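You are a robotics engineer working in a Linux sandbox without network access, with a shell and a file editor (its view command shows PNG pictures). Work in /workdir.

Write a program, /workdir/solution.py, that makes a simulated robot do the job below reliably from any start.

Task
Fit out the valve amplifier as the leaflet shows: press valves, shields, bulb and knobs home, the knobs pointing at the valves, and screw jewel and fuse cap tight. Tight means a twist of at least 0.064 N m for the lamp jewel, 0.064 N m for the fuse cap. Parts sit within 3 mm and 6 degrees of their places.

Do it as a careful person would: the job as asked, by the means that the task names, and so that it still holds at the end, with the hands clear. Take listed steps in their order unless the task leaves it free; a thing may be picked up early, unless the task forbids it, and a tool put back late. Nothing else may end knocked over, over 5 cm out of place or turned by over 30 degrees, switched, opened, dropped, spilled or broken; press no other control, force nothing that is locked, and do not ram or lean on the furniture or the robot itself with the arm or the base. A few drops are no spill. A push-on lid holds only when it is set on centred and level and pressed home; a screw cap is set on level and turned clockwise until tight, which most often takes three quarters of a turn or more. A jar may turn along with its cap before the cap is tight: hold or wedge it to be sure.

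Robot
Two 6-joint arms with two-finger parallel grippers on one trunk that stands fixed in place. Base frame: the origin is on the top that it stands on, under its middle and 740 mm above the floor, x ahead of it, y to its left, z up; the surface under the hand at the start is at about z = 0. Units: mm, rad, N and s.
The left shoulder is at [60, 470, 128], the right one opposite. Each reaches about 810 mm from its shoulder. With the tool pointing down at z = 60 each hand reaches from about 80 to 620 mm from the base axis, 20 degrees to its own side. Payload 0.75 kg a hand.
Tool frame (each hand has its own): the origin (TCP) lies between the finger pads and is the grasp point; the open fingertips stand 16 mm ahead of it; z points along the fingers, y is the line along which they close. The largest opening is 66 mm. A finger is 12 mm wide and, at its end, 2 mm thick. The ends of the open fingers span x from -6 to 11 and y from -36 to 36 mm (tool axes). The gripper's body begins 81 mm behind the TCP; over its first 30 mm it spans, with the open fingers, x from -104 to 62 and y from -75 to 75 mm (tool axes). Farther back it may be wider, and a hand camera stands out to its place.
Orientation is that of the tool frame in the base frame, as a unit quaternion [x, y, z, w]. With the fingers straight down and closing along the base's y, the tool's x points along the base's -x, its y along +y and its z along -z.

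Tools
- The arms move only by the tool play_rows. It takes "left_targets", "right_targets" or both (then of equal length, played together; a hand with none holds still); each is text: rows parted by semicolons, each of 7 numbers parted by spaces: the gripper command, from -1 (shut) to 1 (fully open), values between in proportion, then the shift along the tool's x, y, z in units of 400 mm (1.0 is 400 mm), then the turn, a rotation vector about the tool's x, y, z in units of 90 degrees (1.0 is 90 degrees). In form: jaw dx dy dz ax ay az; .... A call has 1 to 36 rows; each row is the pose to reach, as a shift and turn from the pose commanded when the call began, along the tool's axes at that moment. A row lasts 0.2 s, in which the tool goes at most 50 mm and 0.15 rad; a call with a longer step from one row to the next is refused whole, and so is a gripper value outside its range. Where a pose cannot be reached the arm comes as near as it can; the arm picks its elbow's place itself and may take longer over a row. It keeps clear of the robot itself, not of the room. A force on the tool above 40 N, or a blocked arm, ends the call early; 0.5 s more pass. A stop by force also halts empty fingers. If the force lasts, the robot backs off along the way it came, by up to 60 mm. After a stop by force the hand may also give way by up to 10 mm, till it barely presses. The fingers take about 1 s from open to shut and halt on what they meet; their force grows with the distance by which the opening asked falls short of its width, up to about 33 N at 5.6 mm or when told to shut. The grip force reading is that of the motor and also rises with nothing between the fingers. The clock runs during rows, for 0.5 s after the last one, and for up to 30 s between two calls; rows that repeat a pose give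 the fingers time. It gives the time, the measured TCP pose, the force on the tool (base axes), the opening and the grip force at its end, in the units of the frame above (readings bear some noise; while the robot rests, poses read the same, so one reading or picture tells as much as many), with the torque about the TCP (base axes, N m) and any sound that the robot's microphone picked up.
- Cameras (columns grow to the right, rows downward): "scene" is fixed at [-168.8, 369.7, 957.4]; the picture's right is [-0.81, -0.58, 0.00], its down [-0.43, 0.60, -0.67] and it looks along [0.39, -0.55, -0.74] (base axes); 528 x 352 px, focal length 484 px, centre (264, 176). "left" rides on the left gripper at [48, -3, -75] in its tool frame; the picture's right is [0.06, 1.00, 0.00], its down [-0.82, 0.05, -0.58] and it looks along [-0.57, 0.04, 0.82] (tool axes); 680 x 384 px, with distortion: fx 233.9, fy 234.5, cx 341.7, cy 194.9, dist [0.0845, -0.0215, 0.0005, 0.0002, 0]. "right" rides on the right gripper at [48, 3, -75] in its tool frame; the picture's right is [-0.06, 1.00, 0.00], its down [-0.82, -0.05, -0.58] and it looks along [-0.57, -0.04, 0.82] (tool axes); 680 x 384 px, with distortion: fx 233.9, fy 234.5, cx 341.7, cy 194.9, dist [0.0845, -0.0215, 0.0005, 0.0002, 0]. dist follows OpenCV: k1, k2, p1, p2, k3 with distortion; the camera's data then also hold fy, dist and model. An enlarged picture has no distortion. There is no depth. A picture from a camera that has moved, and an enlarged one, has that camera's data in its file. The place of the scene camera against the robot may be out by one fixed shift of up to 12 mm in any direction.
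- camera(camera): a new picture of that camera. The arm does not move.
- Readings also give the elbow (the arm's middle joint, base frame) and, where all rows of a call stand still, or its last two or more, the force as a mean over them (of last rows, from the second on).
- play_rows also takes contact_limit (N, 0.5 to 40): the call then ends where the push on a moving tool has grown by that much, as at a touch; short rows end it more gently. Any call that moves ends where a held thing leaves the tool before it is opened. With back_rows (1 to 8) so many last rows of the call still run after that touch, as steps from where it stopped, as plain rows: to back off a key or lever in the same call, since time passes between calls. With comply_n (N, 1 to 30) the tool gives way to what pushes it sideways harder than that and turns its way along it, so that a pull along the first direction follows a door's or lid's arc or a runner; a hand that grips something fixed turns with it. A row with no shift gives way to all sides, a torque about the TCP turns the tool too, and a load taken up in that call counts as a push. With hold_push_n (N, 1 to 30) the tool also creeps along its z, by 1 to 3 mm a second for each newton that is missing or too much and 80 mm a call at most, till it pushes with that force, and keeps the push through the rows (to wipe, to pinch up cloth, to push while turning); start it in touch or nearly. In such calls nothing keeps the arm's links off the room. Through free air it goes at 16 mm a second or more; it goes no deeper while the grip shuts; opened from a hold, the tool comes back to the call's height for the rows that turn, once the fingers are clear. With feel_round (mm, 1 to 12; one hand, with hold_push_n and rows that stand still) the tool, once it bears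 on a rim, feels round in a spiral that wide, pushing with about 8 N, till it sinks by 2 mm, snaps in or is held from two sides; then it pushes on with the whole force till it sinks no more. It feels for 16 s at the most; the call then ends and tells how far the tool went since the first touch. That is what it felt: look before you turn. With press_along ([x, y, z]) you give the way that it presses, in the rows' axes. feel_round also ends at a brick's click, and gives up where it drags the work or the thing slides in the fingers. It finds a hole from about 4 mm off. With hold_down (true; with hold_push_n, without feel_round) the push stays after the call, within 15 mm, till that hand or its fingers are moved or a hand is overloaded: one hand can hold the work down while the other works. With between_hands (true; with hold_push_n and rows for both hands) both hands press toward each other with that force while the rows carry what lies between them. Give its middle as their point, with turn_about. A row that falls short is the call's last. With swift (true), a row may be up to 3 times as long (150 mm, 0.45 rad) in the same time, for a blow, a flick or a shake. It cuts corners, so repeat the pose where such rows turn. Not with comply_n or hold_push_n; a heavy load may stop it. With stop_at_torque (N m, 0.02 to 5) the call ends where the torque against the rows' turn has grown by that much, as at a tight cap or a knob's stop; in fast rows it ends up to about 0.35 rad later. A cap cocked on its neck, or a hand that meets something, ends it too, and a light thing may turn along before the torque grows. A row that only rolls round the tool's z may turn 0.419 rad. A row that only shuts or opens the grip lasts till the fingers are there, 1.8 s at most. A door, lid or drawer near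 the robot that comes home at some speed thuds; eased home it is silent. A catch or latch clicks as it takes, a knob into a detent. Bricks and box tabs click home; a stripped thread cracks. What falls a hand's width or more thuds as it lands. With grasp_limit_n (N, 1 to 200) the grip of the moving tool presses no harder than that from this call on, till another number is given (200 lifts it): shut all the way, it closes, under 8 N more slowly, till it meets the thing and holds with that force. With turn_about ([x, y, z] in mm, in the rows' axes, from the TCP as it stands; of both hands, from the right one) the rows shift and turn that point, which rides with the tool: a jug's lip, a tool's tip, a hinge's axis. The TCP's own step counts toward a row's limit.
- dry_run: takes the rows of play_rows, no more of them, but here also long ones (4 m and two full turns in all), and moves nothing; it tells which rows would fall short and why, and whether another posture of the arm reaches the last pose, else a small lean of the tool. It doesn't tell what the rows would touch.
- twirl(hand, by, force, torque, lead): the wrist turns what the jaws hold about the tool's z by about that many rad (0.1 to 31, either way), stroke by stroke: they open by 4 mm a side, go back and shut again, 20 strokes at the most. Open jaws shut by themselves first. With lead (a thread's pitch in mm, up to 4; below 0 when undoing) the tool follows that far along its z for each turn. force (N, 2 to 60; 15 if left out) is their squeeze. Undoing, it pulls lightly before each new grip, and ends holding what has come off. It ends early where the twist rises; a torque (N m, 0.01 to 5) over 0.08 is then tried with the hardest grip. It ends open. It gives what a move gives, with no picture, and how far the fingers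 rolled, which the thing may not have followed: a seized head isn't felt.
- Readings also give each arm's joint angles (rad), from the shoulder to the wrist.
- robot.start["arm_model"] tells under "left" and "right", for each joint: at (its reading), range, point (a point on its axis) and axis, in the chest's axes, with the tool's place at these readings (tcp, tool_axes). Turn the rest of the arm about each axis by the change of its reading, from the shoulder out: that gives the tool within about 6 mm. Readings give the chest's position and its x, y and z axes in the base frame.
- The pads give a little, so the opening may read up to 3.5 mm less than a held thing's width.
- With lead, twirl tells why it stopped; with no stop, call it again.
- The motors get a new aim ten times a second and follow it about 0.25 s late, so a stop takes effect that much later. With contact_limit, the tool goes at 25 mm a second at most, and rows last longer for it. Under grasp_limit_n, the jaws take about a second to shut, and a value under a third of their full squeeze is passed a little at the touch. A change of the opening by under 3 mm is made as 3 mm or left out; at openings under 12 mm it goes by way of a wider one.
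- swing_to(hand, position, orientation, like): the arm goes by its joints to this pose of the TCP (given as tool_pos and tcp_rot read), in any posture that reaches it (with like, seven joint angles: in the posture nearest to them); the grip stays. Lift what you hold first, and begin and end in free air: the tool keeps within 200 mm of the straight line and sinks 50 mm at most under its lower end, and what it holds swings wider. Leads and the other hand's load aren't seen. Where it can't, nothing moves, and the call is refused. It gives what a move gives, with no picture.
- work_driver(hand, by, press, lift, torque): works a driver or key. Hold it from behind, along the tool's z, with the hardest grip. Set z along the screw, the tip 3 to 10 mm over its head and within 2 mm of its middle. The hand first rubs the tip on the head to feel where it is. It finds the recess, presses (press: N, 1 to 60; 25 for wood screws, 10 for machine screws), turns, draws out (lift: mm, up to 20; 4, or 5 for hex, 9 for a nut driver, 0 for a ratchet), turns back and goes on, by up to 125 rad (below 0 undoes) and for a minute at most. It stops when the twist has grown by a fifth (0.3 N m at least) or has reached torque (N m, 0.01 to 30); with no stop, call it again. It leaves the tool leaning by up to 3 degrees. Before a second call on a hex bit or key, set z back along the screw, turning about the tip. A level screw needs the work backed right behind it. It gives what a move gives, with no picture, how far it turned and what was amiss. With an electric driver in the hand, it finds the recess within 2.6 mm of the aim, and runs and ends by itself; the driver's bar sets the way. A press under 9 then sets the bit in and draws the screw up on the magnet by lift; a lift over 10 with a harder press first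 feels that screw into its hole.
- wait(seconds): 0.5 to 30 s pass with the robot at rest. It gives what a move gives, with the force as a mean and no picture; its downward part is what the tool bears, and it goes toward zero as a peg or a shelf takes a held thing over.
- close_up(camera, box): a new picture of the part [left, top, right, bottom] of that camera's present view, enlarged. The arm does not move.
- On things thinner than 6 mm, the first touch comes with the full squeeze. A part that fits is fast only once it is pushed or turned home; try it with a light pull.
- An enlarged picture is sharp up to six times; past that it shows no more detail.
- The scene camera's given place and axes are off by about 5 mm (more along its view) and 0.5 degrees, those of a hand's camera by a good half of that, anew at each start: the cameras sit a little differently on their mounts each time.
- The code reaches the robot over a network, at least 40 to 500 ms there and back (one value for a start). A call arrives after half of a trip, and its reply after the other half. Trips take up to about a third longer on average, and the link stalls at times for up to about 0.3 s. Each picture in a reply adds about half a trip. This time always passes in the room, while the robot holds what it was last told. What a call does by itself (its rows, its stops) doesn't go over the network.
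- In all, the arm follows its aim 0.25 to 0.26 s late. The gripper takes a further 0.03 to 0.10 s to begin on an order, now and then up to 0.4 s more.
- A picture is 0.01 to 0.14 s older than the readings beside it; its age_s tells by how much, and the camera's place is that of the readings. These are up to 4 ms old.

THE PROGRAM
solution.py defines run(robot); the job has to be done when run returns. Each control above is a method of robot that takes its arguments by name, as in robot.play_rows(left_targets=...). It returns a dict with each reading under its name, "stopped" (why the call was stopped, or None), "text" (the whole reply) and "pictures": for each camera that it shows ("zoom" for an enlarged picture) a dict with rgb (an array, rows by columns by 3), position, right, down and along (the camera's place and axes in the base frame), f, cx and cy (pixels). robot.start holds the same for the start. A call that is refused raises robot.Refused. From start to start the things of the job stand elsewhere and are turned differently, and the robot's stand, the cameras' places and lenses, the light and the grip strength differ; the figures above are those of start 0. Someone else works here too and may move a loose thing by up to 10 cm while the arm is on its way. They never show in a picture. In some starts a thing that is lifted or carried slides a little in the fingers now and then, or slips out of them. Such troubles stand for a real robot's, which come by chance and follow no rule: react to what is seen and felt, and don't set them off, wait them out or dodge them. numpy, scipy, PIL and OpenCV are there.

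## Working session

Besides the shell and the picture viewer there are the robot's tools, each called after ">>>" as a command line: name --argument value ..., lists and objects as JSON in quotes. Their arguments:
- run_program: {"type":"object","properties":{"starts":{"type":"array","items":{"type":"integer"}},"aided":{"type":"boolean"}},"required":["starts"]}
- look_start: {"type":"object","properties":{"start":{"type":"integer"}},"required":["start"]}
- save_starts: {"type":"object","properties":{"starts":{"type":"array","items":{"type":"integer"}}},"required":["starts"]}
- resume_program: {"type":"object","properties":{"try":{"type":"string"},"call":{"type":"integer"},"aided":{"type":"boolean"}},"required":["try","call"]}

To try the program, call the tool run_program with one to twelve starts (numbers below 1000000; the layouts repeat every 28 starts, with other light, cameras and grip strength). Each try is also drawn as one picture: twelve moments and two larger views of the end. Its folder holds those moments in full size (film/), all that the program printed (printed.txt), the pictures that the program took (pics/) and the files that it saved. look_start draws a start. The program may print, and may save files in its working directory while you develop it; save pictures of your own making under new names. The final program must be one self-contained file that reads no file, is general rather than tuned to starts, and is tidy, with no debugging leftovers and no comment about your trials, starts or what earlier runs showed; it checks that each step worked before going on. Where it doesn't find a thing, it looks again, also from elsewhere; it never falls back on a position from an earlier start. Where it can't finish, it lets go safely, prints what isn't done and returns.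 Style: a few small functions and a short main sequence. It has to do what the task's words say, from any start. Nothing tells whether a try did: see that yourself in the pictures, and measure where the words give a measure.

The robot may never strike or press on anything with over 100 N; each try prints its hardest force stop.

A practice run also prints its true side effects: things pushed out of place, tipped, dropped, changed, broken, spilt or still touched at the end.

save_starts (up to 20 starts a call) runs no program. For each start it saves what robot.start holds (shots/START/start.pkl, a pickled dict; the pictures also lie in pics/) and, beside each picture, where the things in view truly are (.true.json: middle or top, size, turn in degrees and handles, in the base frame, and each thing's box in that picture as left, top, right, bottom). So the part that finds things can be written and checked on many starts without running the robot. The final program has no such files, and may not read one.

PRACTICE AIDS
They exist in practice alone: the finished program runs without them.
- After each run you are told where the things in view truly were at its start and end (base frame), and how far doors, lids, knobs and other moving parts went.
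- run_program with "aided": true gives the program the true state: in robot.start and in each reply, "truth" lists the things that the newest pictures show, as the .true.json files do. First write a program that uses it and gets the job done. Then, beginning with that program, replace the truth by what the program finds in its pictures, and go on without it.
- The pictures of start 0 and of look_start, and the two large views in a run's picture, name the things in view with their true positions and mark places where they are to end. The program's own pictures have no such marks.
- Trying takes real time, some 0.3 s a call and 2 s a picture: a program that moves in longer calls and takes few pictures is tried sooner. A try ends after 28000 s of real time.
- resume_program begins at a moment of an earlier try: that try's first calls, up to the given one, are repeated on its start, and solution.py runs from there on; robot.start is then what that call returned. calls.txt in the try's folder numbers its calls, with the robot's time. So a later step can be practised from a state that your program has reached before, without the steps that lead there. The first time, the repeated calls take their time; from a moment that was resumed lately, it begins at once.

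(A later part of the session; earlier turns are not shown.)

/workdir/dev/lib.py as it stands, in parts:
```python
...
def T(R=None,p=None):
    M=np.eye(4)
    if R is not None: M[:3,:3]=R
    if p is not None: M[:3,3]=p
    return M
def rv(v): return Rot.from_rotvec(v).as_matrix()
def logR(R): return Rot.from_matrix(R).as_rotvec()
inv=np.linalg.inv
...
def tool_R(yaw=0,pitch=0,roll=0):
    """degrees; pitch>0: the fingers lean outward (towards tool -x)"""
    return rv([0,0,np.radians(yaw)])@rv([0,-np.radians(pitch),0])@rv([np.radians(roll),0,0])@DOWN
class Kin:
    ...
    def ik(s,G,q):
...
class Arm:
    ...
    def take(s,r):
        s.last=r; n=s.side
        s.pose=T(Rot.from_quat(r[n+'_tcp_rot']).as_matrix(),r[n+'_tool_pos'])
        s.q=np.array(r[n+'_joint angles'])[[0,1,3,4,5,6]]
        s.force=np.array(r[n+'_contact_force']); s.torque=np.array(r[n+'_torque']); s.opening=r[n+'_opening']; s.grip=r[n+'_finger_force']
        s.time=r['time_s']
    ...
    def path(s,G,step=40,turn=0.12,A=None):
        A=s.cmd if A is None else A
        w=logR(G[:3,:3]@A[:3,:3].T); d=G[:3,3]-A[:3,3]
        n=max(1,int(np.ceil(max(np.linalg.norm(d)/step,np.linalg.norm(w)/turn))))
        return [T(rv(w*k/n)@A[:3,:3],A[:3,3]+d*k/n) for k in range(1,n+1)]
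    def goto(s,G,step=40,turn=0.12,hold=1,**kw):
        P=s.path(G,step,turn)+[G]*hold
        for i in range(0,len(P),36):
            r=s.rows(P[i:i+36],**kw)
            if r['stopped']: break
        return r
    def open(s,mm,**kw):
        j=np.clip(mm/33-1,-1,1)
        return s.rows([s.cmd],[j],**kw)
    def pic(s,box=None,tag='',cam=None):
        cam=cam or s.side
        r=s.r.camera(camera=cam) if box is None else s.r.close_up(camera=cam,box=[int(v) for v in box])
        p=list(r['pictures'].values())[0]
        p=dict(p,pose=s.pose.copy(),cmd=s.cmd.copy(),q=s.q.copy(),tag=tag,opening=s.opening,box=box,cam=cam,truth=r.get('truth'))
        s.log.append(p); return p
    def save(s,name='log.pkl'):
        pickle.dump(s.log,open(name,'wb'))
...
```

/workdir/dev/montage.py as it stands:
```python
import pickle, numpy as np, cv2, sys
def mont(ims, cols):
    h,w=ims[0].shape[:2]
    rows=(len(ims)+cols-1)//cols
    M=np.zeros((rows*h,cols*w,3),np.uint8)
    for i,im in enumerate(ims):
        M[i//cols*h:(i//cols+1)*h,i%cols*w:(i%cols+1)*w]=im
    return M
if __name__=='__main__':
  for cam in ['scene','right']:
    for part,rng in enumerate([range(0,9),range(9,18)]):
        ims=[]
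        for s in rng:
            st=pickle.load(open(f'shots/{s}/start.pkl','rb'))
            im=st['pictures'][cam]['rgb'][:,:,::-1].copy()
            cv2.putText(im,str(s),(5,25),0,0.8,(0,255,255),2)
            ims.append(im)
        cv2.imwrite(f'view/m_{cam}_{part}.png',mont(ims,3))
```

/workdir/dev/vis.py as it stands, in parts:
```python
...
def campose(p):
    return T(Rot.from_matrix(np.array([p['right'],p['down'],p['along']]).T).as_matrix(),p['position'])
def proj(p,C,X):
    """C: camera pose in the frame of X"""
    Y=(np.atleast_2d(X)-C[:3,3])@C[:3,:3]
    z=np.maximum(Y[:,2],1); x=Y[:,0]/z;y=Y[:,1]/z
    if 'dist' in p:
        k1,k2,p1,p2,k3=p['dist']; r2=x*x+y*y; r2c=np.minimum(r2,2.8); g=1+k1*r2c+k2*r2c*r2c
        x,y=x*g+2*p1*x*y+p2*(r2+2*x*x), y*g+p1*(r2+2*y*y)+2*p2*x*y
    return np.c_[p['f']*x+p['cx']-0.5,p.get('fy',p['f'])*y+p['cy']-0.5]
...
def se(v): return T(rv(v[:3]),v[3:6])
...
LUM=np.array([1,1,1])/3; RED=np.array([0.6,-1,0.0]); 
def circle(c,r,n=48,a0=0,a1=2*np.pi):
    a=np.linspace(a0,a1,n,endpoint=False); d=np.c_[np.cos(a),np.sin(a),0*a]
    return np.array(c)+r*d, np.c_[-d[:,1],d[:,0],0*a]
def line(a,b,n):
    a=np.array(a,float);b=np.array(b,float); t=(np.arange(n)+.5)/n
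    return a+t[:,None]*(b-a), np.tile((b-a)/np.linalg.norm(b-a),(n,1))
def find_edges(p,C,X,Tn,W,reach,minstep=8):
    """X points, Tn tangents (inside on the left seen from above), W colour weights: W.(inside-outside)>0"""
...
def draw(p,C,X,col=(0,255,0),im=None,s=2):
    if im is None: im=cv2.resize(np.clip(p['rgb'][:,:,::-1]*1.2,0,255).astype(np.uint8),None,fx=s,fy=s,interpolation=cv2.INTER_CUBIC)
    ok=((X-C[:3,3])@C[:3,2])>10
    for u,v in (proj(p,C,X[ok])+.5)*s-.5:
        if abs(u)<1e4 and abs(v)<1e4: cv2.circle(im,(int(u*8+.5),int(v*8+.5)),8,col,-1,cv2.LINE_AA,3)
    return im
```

View /workdir/view/a.png

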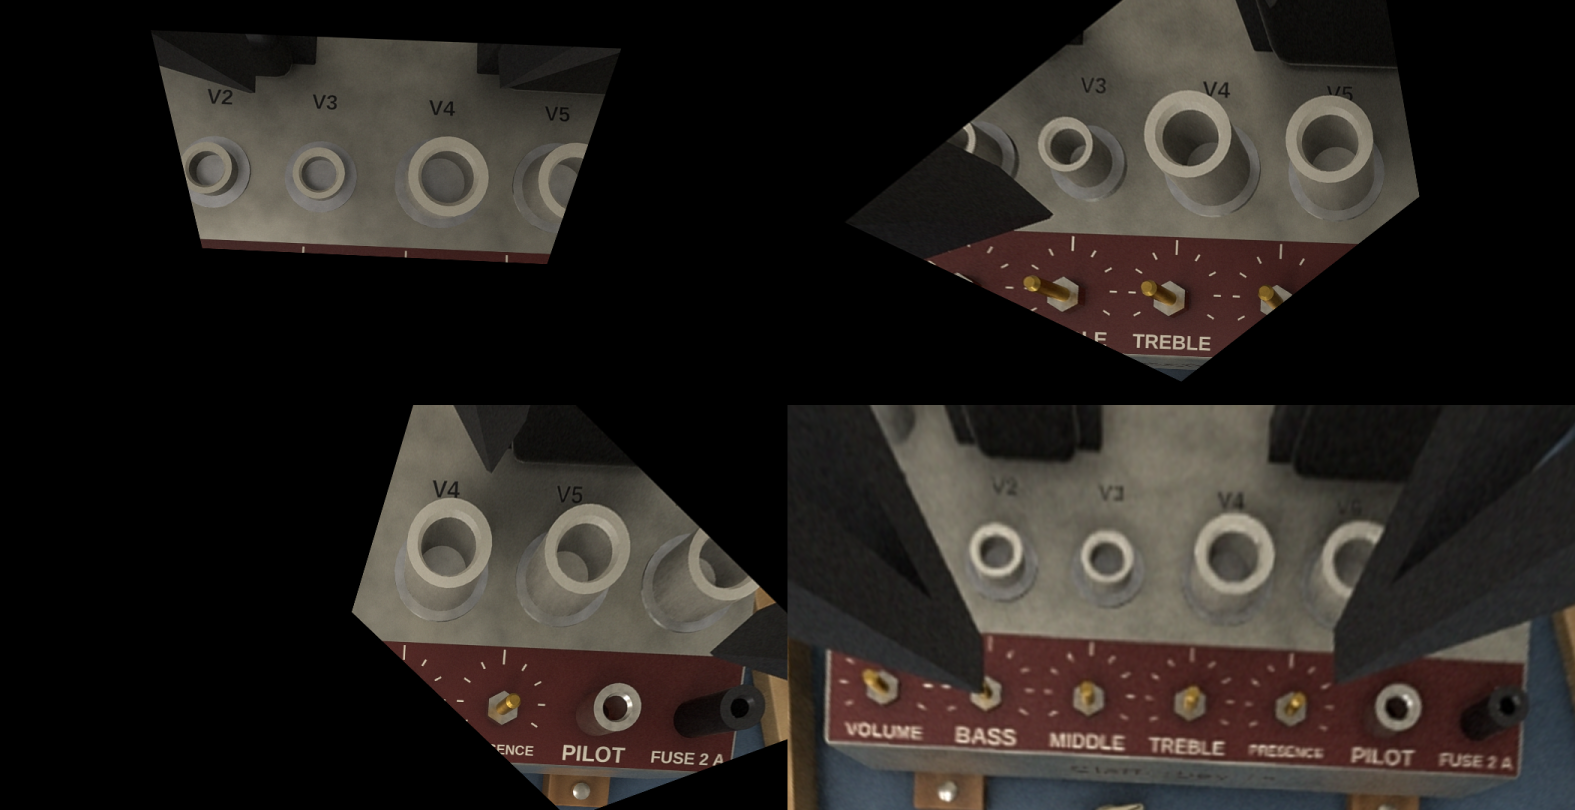

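```bash
cd /workdir; cat > dev/ba2.py <<'E'
from vis import *
from montage import mont
L=pickle.load(open('/workdir/runs/004_start0/log.pkl','rb'))
Xs,C=pickle.load(open('/workdir/dev/ba0.pkl','rb'))
W=T(rv([0,0,np.radians(-2.4)]),[379.2,-224,0])
for n,x in Xs.items(): print(n,(inv(W)@np.r_[x,1])[:3])
G=dict(y1=143,y2=97,y3=51,y5=-52,y6=-104,hb=63,hs=59,Rb=15,Rs=9.5,Fb=18.5,Fs=14,H=46,xb=-32,xf=-80,yl=175,yr=-135,xs=-56,s0=149,ds=44,zs=63,yp=-74,zp=56,Rp=8,yf=-118,zf=60,Rf=7,tk=0.8,t0=17,t1=23)
def model(g):
    F=[]
    def add(xt,w,face=None): F.append((xt[0],xt[1],np.tile(w,(len(xt[0]),1))))
    for y,big in ((g['y1'],0),(g['y2'],0),(g['y3'],0),(0,1),(g['y5'],1),(g['y6'],1)):
        add(circle([0,y,g['hb'] if big else g['hs']],g['Rb'] if big else g['Rs'],48),LUM)
        add(circle([0,y,g['H']+g['tk']],g['Fb'] if big else g['Fs'],24,np.pi/2,3*np.pi/2),np.array([-1.5,-1.5,3]))
    c=[[g['xb'],g['yr'],g['H']],[g['xb'],g['yl'],g['H']],[g['xf'],g['yl'],g['H']],[g['xf'],g['yr'],g['H']]]
    for k in range(4): add(line(c[k],c[(k+1)%4],[120,20][k%2]),RED)
    for k in range(5):
        y=g['s0']-k*g['ds']
        add(circle([g['xs'],y,g['zs']],3,10,-np.pi/2,np.pi/2),np.array([.5,.7,-1]))
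        add(line([g['xs']+g['t0'],y+.4,g['H']],[g['xs']+g['t1'],y+.4,g['H']],4),-LUM)
        add(line([g['xs']+g['t1'],y-.4,g['H']],[g['xs']+g['t0'],y-.4,g['H']],4),-LUM)
    add(circle([g['xs'],g['yp'],g['zp']],g['Rp'],24),LUM)
    add(circle([g['xs'],g['yf'],g['zf']],g['Rf'],16,-np.pi/2,np.pi/2),-np.array([1,0,0]))
    return [np.concatenate(x) for x in zip(*F)]
views=[4,6,8,10,12,14,16,18,20,24,29]
pics=[(k,j) for k,i in enumerate(views) for j in range(len(L)) if L[j]['tag']==L[i]['tag'] and j not in(21,)]
C0=[inv(W)@C[i] for i in views]; Cr=[inv(W)@campose(L[i]) for i in views]
keys=[k for k in G if k not in('t0','t1','tk')]
def unpack(v): return dict(G,**dict(zip(keys,v))),[C0[k]@se(v[len(keys)+6*k:][:6]) for k in range(len(views))]
v=np.r_[[G[k] for k in keys],np.zeros(6*len(views))]; v0=v.copy()
if __name__=='__main__':
  for reach in (7,5,4,3,2,1.5,1.5):
    g,Cs=unpack(v); X,Tn,Wt=model(g); M=[]
    for k,j in pics:
        z=L[j]['f']/234
        q,n,ok,b=find_edges(L[j],Cs[k],X,Tn,Wt,reach*z,6); M.append((q[ok],n[ok],ok))
    def res(v):
        g,Cs=unpack(v); X=model(g)[0]; r=[]
        for (k,j),(q,n,ok) in zip(pics,M): r.append(((proj(L[j],Cs[k],X[ok])-q)*n).sum(1))
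        for k,i in enumerate(views):
            P=inv(W)@L[i]['pose']; D=inv(P)@Cs[k]@inv(Cr[k])@P
            r.append(np.r_[logR(D[:3,:3])/.04,D[:3,3]/5]*.3)
        return np.r_[np.concatenate(r),(v-v0)[:len(keys)]*.02]
    s=least_squares(res,v,loss='cauchy',f_scale=reach/4,max_nfev=12,x_scale='jac'); v=s.x
    print(reach,len(s.fun),np.median(np.abs(s.fun)))
  g,Cs=unpack(v); print({k:round(float(x),2) for k,x in g.items()})
  for k,i in enumerate(views):
    P=inv(W)@L[i]['pose']; D=inv(P)@Cs[k]@inv(Cr[k])@P; print(L[i]['tag'],np.degrees(logR(D[:3,:3])),D[:3,3])
  X=model(g)[0]
  ims=[cv2.resize(draw(L[j],Cs[k],X),(900,510),interpolation=cv2.INTER_AREA) for k,j in pics if j in(5,15,17,19,20,29)]
  cv2.imwrite('/workdir/view/a.png',mont(ims,2))
  pickle.dump((g,dict(zip(views,Cs)),W),open('/workdir/dev/ba2.pkl','wb'))
E
cd dev; time python3 ba2.py
```

```text
RECT [  -0.   -104.61   63.39]
V5 [  0.27 -51.59  62.66]
V4 [-0.24 -0.04 64.75]
V3 [ 0.38 51.25 59.46]
V2 [ 0.3  96.99 61.07]
V1 [  0.17 142.83  62.82]
pilot [-53.77 -74.28  55.1 ]
fuse [ -53.17 -117.77   58.56]
presence [-55.87 -28.27  62.97]
treble [-56.44  14.68  63.82]
middle [-56.22  58.4   64.24]
knob [-105.91   47.23   41.67]
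cFR [ -76.78 -134.63   45.12]
cFL [-71.37 176.32  46.95]
cBR [ -26.06 -131.03   51.83]
cBL [-29.46 223.53 -11.51]
7 6721 0.870460931991675
5 7503 0.26263793656905277
4 7623 0.20344844678389373
3 7581 0.181151518330076
2 7519 0.16818970193106897
1.5 7456 0.15748881756060093
1.5 7450 0.15615648978142466
{'y1': 155.45, 'y2': 105.78, 'y3': 56.15, 'y5': -56.13, 'y6': -114.44, 'hb': 52.59, 'hs': 46.07, 'Rb': 17.29, 'Rs': 11.46, 'Fb': 21.66, 'Fs': 16.82, 'H': 35.77, 'xb': -31.33, 'xf': -85.12, 'yl': 183.33, 'yr': -144.6, 'xs': -60.38, 's0': 158.06, 'ds': 47.63, 'zs': 49.35, 'yp': -79.08, 'zp': 47.35, 'Rp': 10.34, 'yf': -124.3, 'zf': 53.92, 'Rf': 3.76, 'tk': 0.8, 't0': 17.0, 't1': 23.0}
c1 [ 0.86  0.52 -0.82] [ 5.06 -2.08 -6.61]
c2 [ 0.85  0.54 -0.87] [ 4.8  -2.21 -2.89]
c3 [ 1.05  0.64 -0.83] [ 1.09  2.83 -1.21]
c4 [ 0.7   0.68 -0.89] [ 8.86 -7.48 -0.61]
c5 [ 2.12  0.6  -1.31] [14.39 -7.77  0.01]
c6 [ 2.22  0.17 -1.33] [6.93 2.42 2.78]
c7 [ 1.19  0.93 -1.37] [13.1   1.34  0.02]
c8 [ 1.78 -0.44 -1.08] [10.53 -0.66 -1.76]
k1 [ 1.04  0.26 -0.95] [9.97 6.56 3.02]
k3 [ 1.01  0.22 -0.93] [10.79  6.42 -3.47]
k4 [ 0.97  0.22 -0.94] [10.33  6.41 -5.93]
real	0m42.382s
user	0m55.278s
sys	0m0.740s
```

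View /workdir/view/a.png

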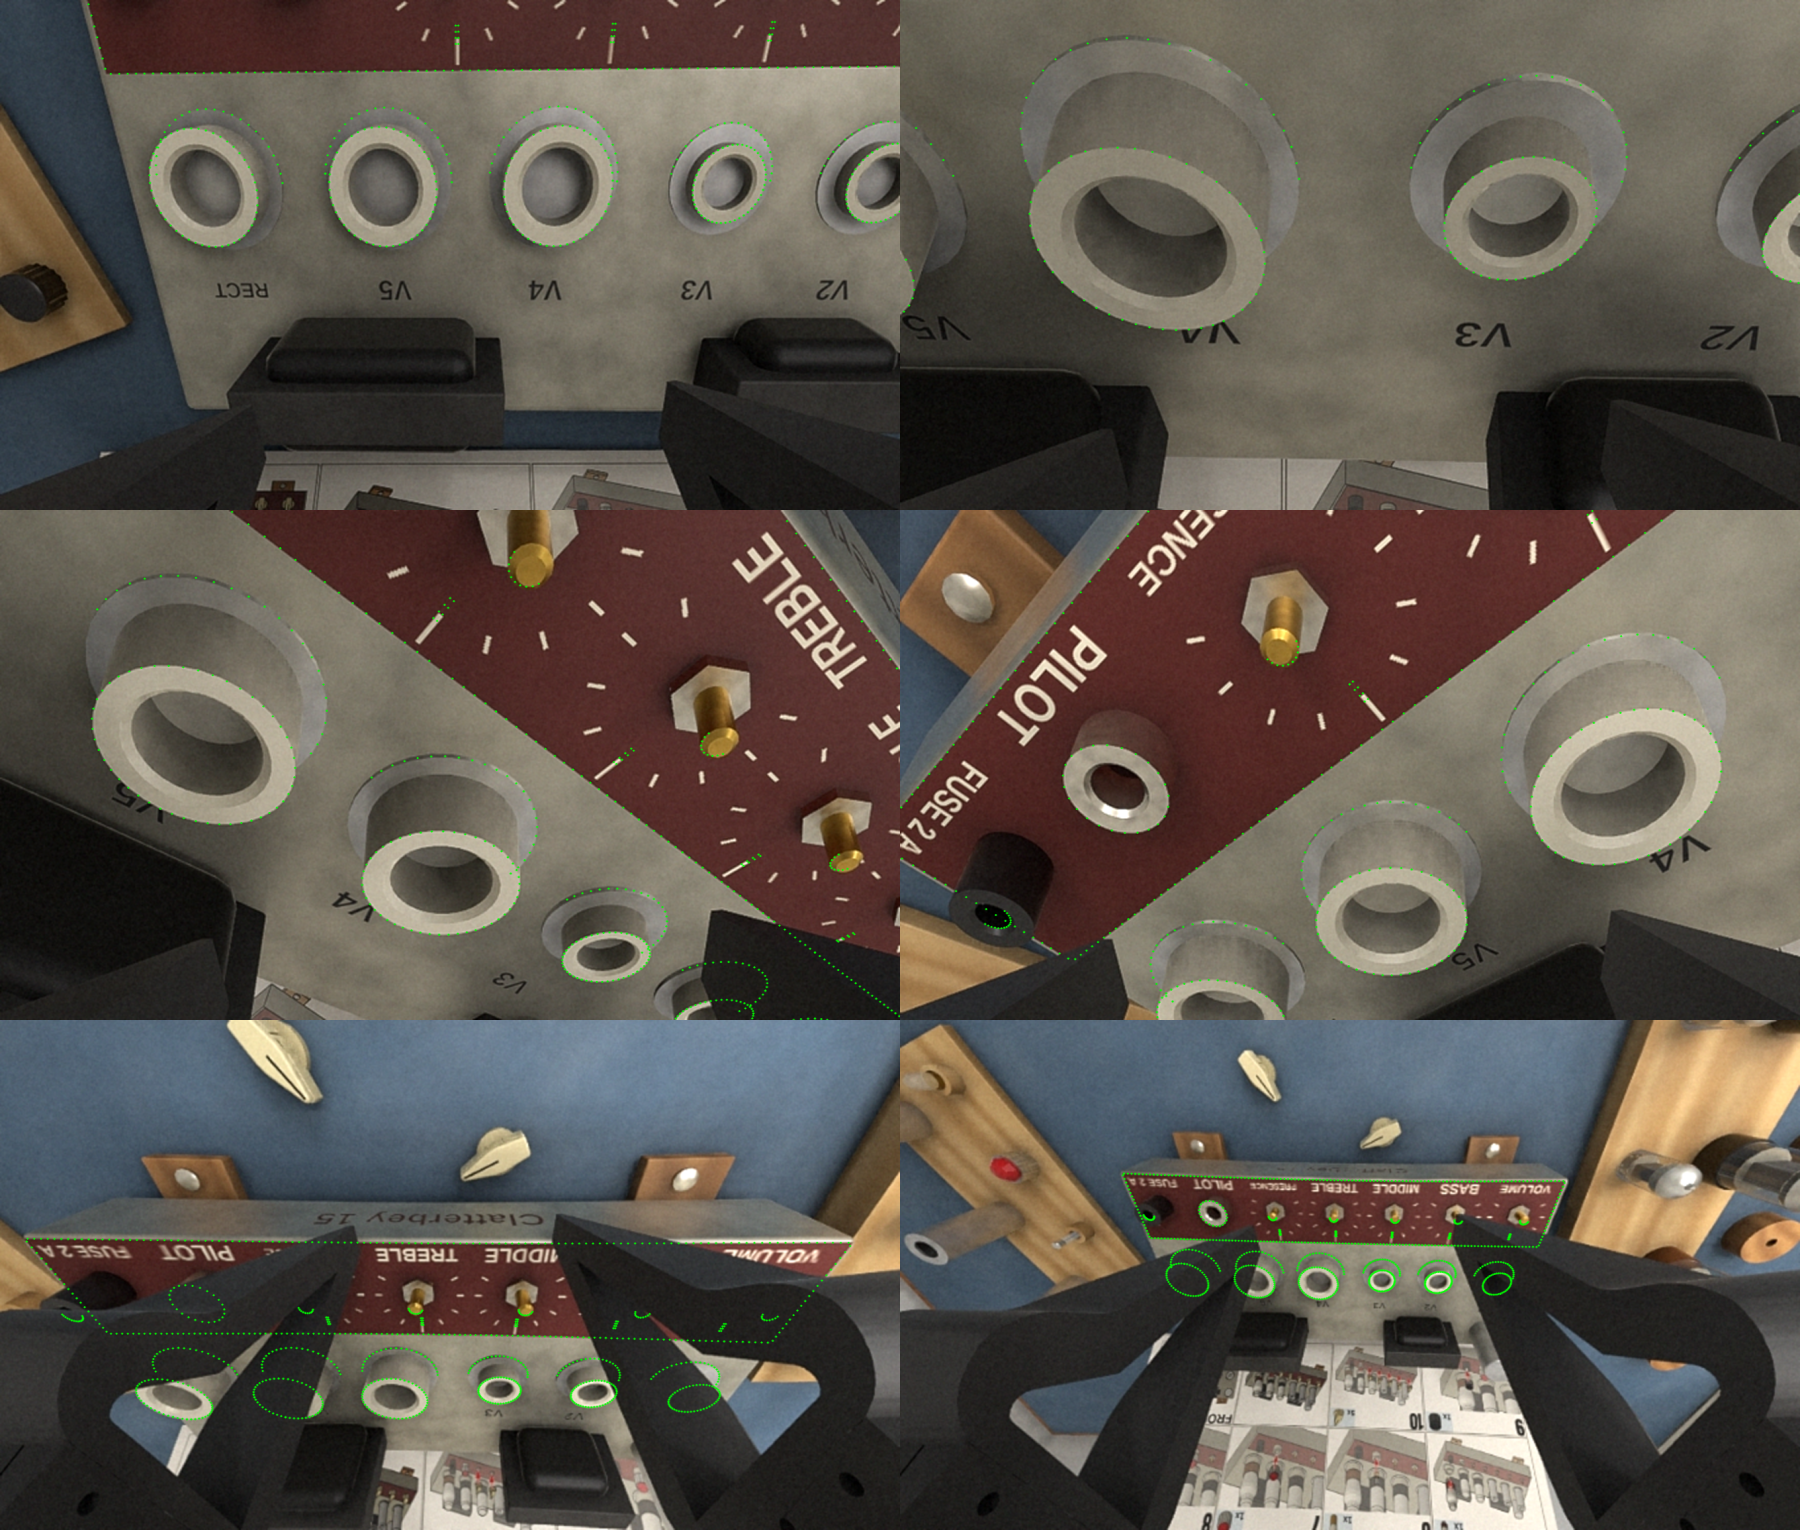

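```bash
cd /workdir/dev; python3 - <<'E'
from vis import *
from montage import mont
ims=[]
for s in range(20):
    st=pickle.load(open(f'/workdir/shots/{s}/start.pkl','rb')); p=st['pictures']['right']
    P=T(Rot.from_quat(st['right_tcp_rot']).as_matrix(),st['right_tool_pos'])
    M=inv(P)@campose(p)
    print(s,M[:3,3],np.degrees(logR(M[:3,:3])),p['f'],p['fy'],p['cx'],p['cy'],list(p['dist'][:2]),p['rgb'].shape)
    if s<12: 
        im=draw(p,M,np.array([[0,33,16.],[0,-33,16],[11,33,16],[11,-33,16],[-6,33,16],[-6,-33,16]]),s=1); ims.append(cv2.resize(im,(544,307),interpolation=cv2.INTER_AREA))
cv2.imwrite('/workdir/view/a.png',mont(ims,3))
E
```

```text
0 [ 48.31   3.14 -75.73] [-26.81 -28.63  90.29] 233.9 234.5 341.7 194.9 [np.float64(0.0845), np.float64(-0.0215)] (384, 680, 3)
1 [ 47.17   1.96 -75.45] [-26.78 -28.54  90.24] 233.9 234.5 341.7 194.9 [np.float64(0.0845), np.float64(-0.0215)] (384, 680, 3)
2 [ 47.3    3.79 -75.65] [-26.79 -28.49  90.26] 233.9 234.5 341.7 194.9 [np.float64(0.0845), np.float64(-0.0215)] (384, 680, 3)
3 [ 47.81   3.19 -75.73] [-26.94 -28.64  90.23] 233.9 234.5 341.7 194.9 [np.float64(0.0845), np.float64(-0.0215)] (384, 680, 3)
4 [ 48.36   2.34 -75.45] [-26.87 -28.61  90.15] 233.9 234.5 341.7 194.9 [np.float64(0.0845), np.float64(-0.0215)] (384, 680, 3)
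5 [ 47.16   2.05 -75.55] [-26.87 -28.52  90.26] 233.9 234.5 341.7 194.9 [np.float64(0.0845), np.float64(-0.0215)] (384, 680, 3)
6 [ 47.96   3.64 -75.64] [-26.85 -28.66  90.25] 233.9 234.5 341.7 194.9 [np.float64(0.0845), np.float64(-0.0215)] (384, 680, 3)
7 [ 47.16   2.75 -75.55] [-26.75 -28.43  90.22] 233.9 234.5 341.7 194.9 [np.float64(0.0845), np.float64(-0.0215)] (384, 680, 3)
8 [ 47.41   3.59 -76.05] [-26.94 -28.49  90.25] 233.9 234.5 341.7 194.9 [np.float64(0.0845), np.float64(-0.0215)] (384, 680, 3)
9 [ 46.76   2.44 -75.95] [-27.02 -28.44  90.14] 233.9 234.5 341.7 194.9 [np.float64(0.0845), np.float64(-0.0215)] (384, 680, 3)
10 [ 46.96   2.29 -75.55] [-26.86 -28.66  90.26] 233.9 234.5 341.7 194.9 [np.float64(0.0845), np.float64(-0.0215)] (384, 680, 3)
11 [ 47.26   2.46 -75.24] [-26.95 -28.6   90.15] 233.9 234.5 341.7 194.9 [np.float64(0.0845), np.float64(-0.0215)] (384, 680, 3)
12 [ 47.65   3.49 -75.84] [-26.76 -28.51  90.27] 233.9 234.5 341.7 194.9 [np.float64(0.0845), np.float64(-0.0215)] (384, 680, 3)
13 [ 46.85   3.09 -75.76] [-26.82 -28.65  90.17] 233.9 234.5 341.7 194.9 [np.float64(0.0845), np.float64(-0.0215)] (384, 680, 3)
14 [ 48.46   2.2  -75.53] [-27.   -28.55  90.15] 233.9 234.5 341.7 194.9 [np.float64(0.0845), np.float64(-0.0215)] (384, 680, 3)
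15 [ 47.4    3.59 -75.64] [-26.86 -28.47  90.23] 233.9 234.5 341.7 194.9 [np.float64(0.0845), np.float64(-0.0215)] (384, 680, 3)
16 [ 48.45   1.94 -75.43] [-26.8  -28.4   90.27] 233.9 234.5 341.7 194.9 [np.float64(0.0845), np.float64(-0.0215)] (384, 680, 3)
17 [ 47.08   3.71 -75.75] [-26.93 -28.46  90.24] 233.9 234.5 341.7 194.9 [np.float64(0.0845), np.float64(-0.0215)] (384, 680, 3)
18 [ 47.31   3.5  -75.55] [-27.   -28.53  90.23] 233.9 234.5 341.7 194.9 [np.float64(0.0845), np.float64(-0.0215)] (384, 680, 3)
19 [ 46.92   3.51 -75.44] [-26.9  -28.55  90.2 ] 233.9 234.5 341.7 194.9 [np.float64(0.0845), np.float64(-0.0215)] (384, 680, 3)
```

View /workdir/view/a.png

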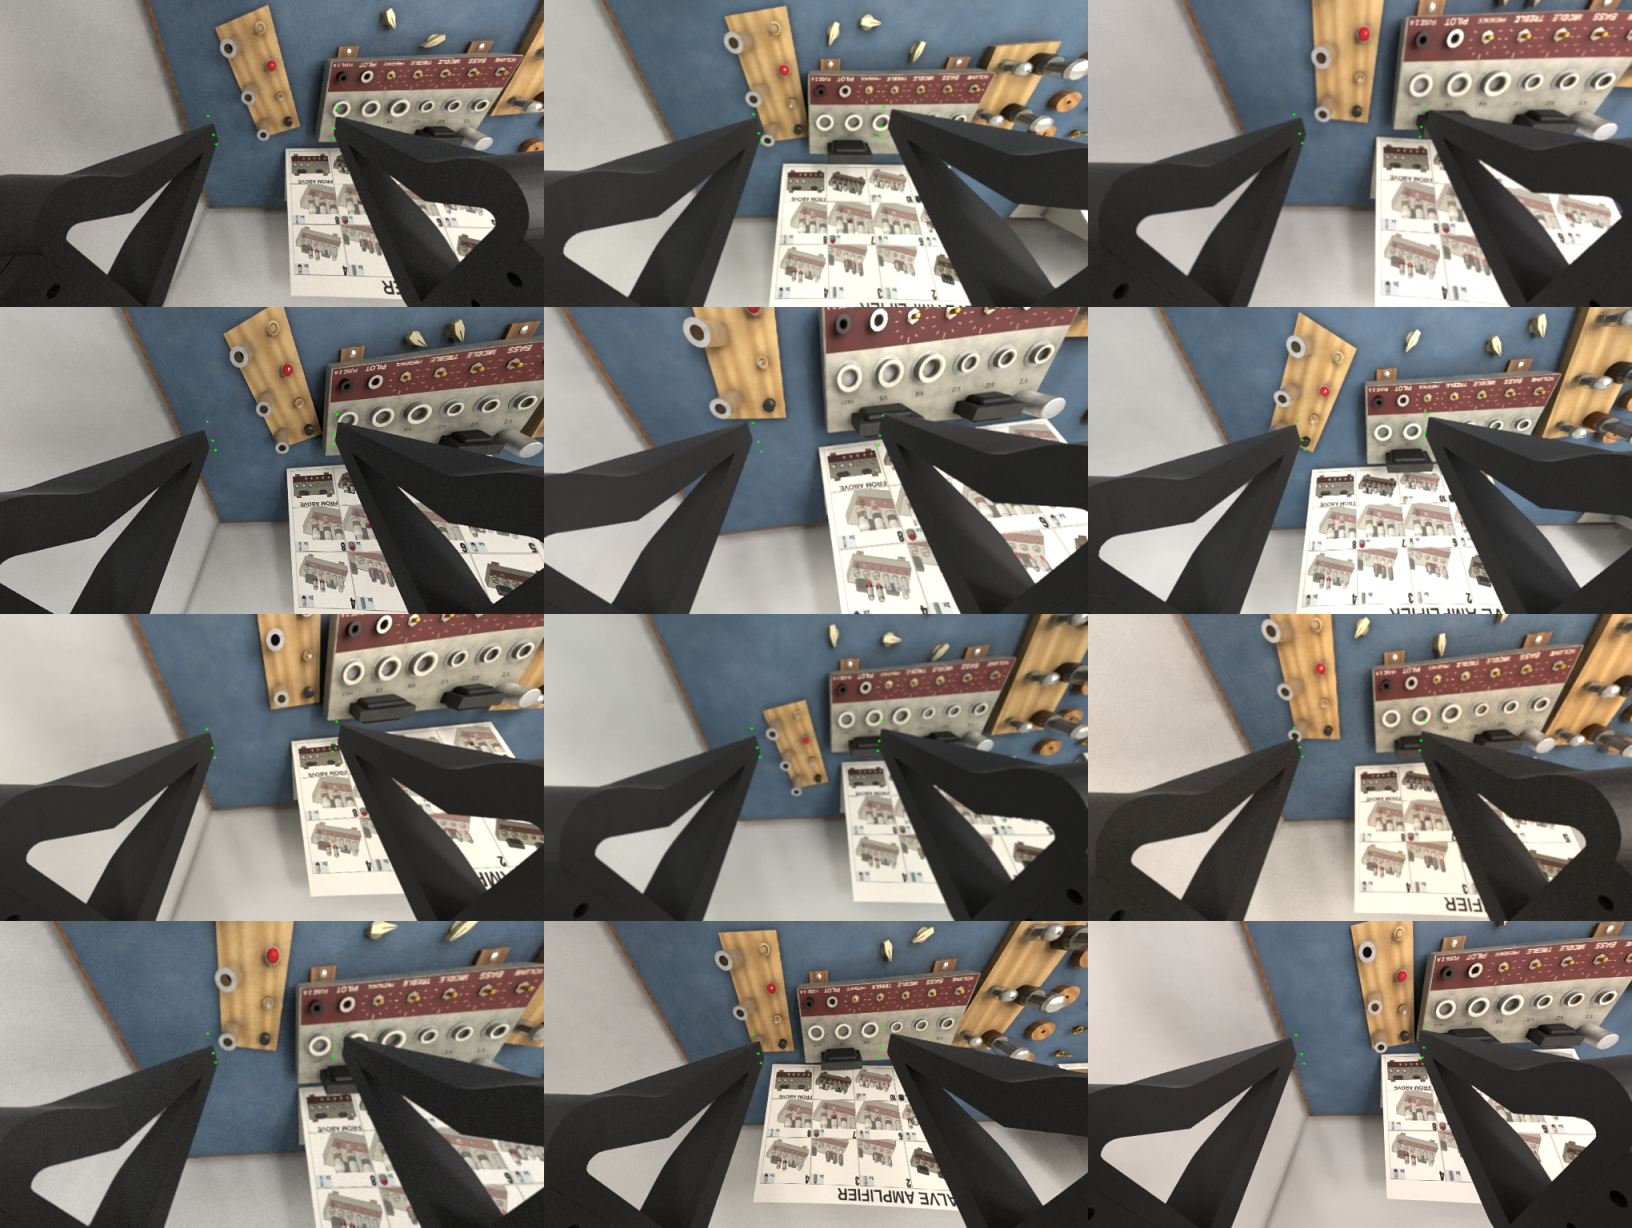

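```bash
cd /workdir; cat > solution.py <<'E'
import sys; sys.path.insert(0,'/workdir/dev')
from lib import *
def run(robot):
    a=Arm(robot)
    G=T(tool_R(0,0),[330,-240,330])
    r=robot.swing_to(hand='right',position=list(G[:3,3]),orientation=list(Rot.from_matrix(G[:3,:3]).as_quat())); a.take(r); a.cmd=G
    def at(p,yaw=0,pitch=0,roll=0,boxes=(),tag=''):
        G=T(tool_R(yaw,pitch,roll),p); q,e=a.kin.ik(G,a.q)
        if e>1: print('unreachable',p,yaw,pitch,e); return
        a.goto(G,hold=0); a.pic(tag=tag)
        for b in boxes: a.pic(b,tag)
    a.pic(tag='B')
    at([200,-240,330],tag='A')
    at([300,-20,260],50,25,tag='V')
    at([330,-460,260],0,0,tag='S')
    at([260,-520,300],-50,35,tag='wall')
    for o in (44,22,0):
        a.open(o); a.pic(tag='wall')
    a.pic([280,120,400,220],tag='wall')
    a.open(22); a.pic([280,120,400,220],tag='wall')
    a.save()
E
```

```text
(no output)
```

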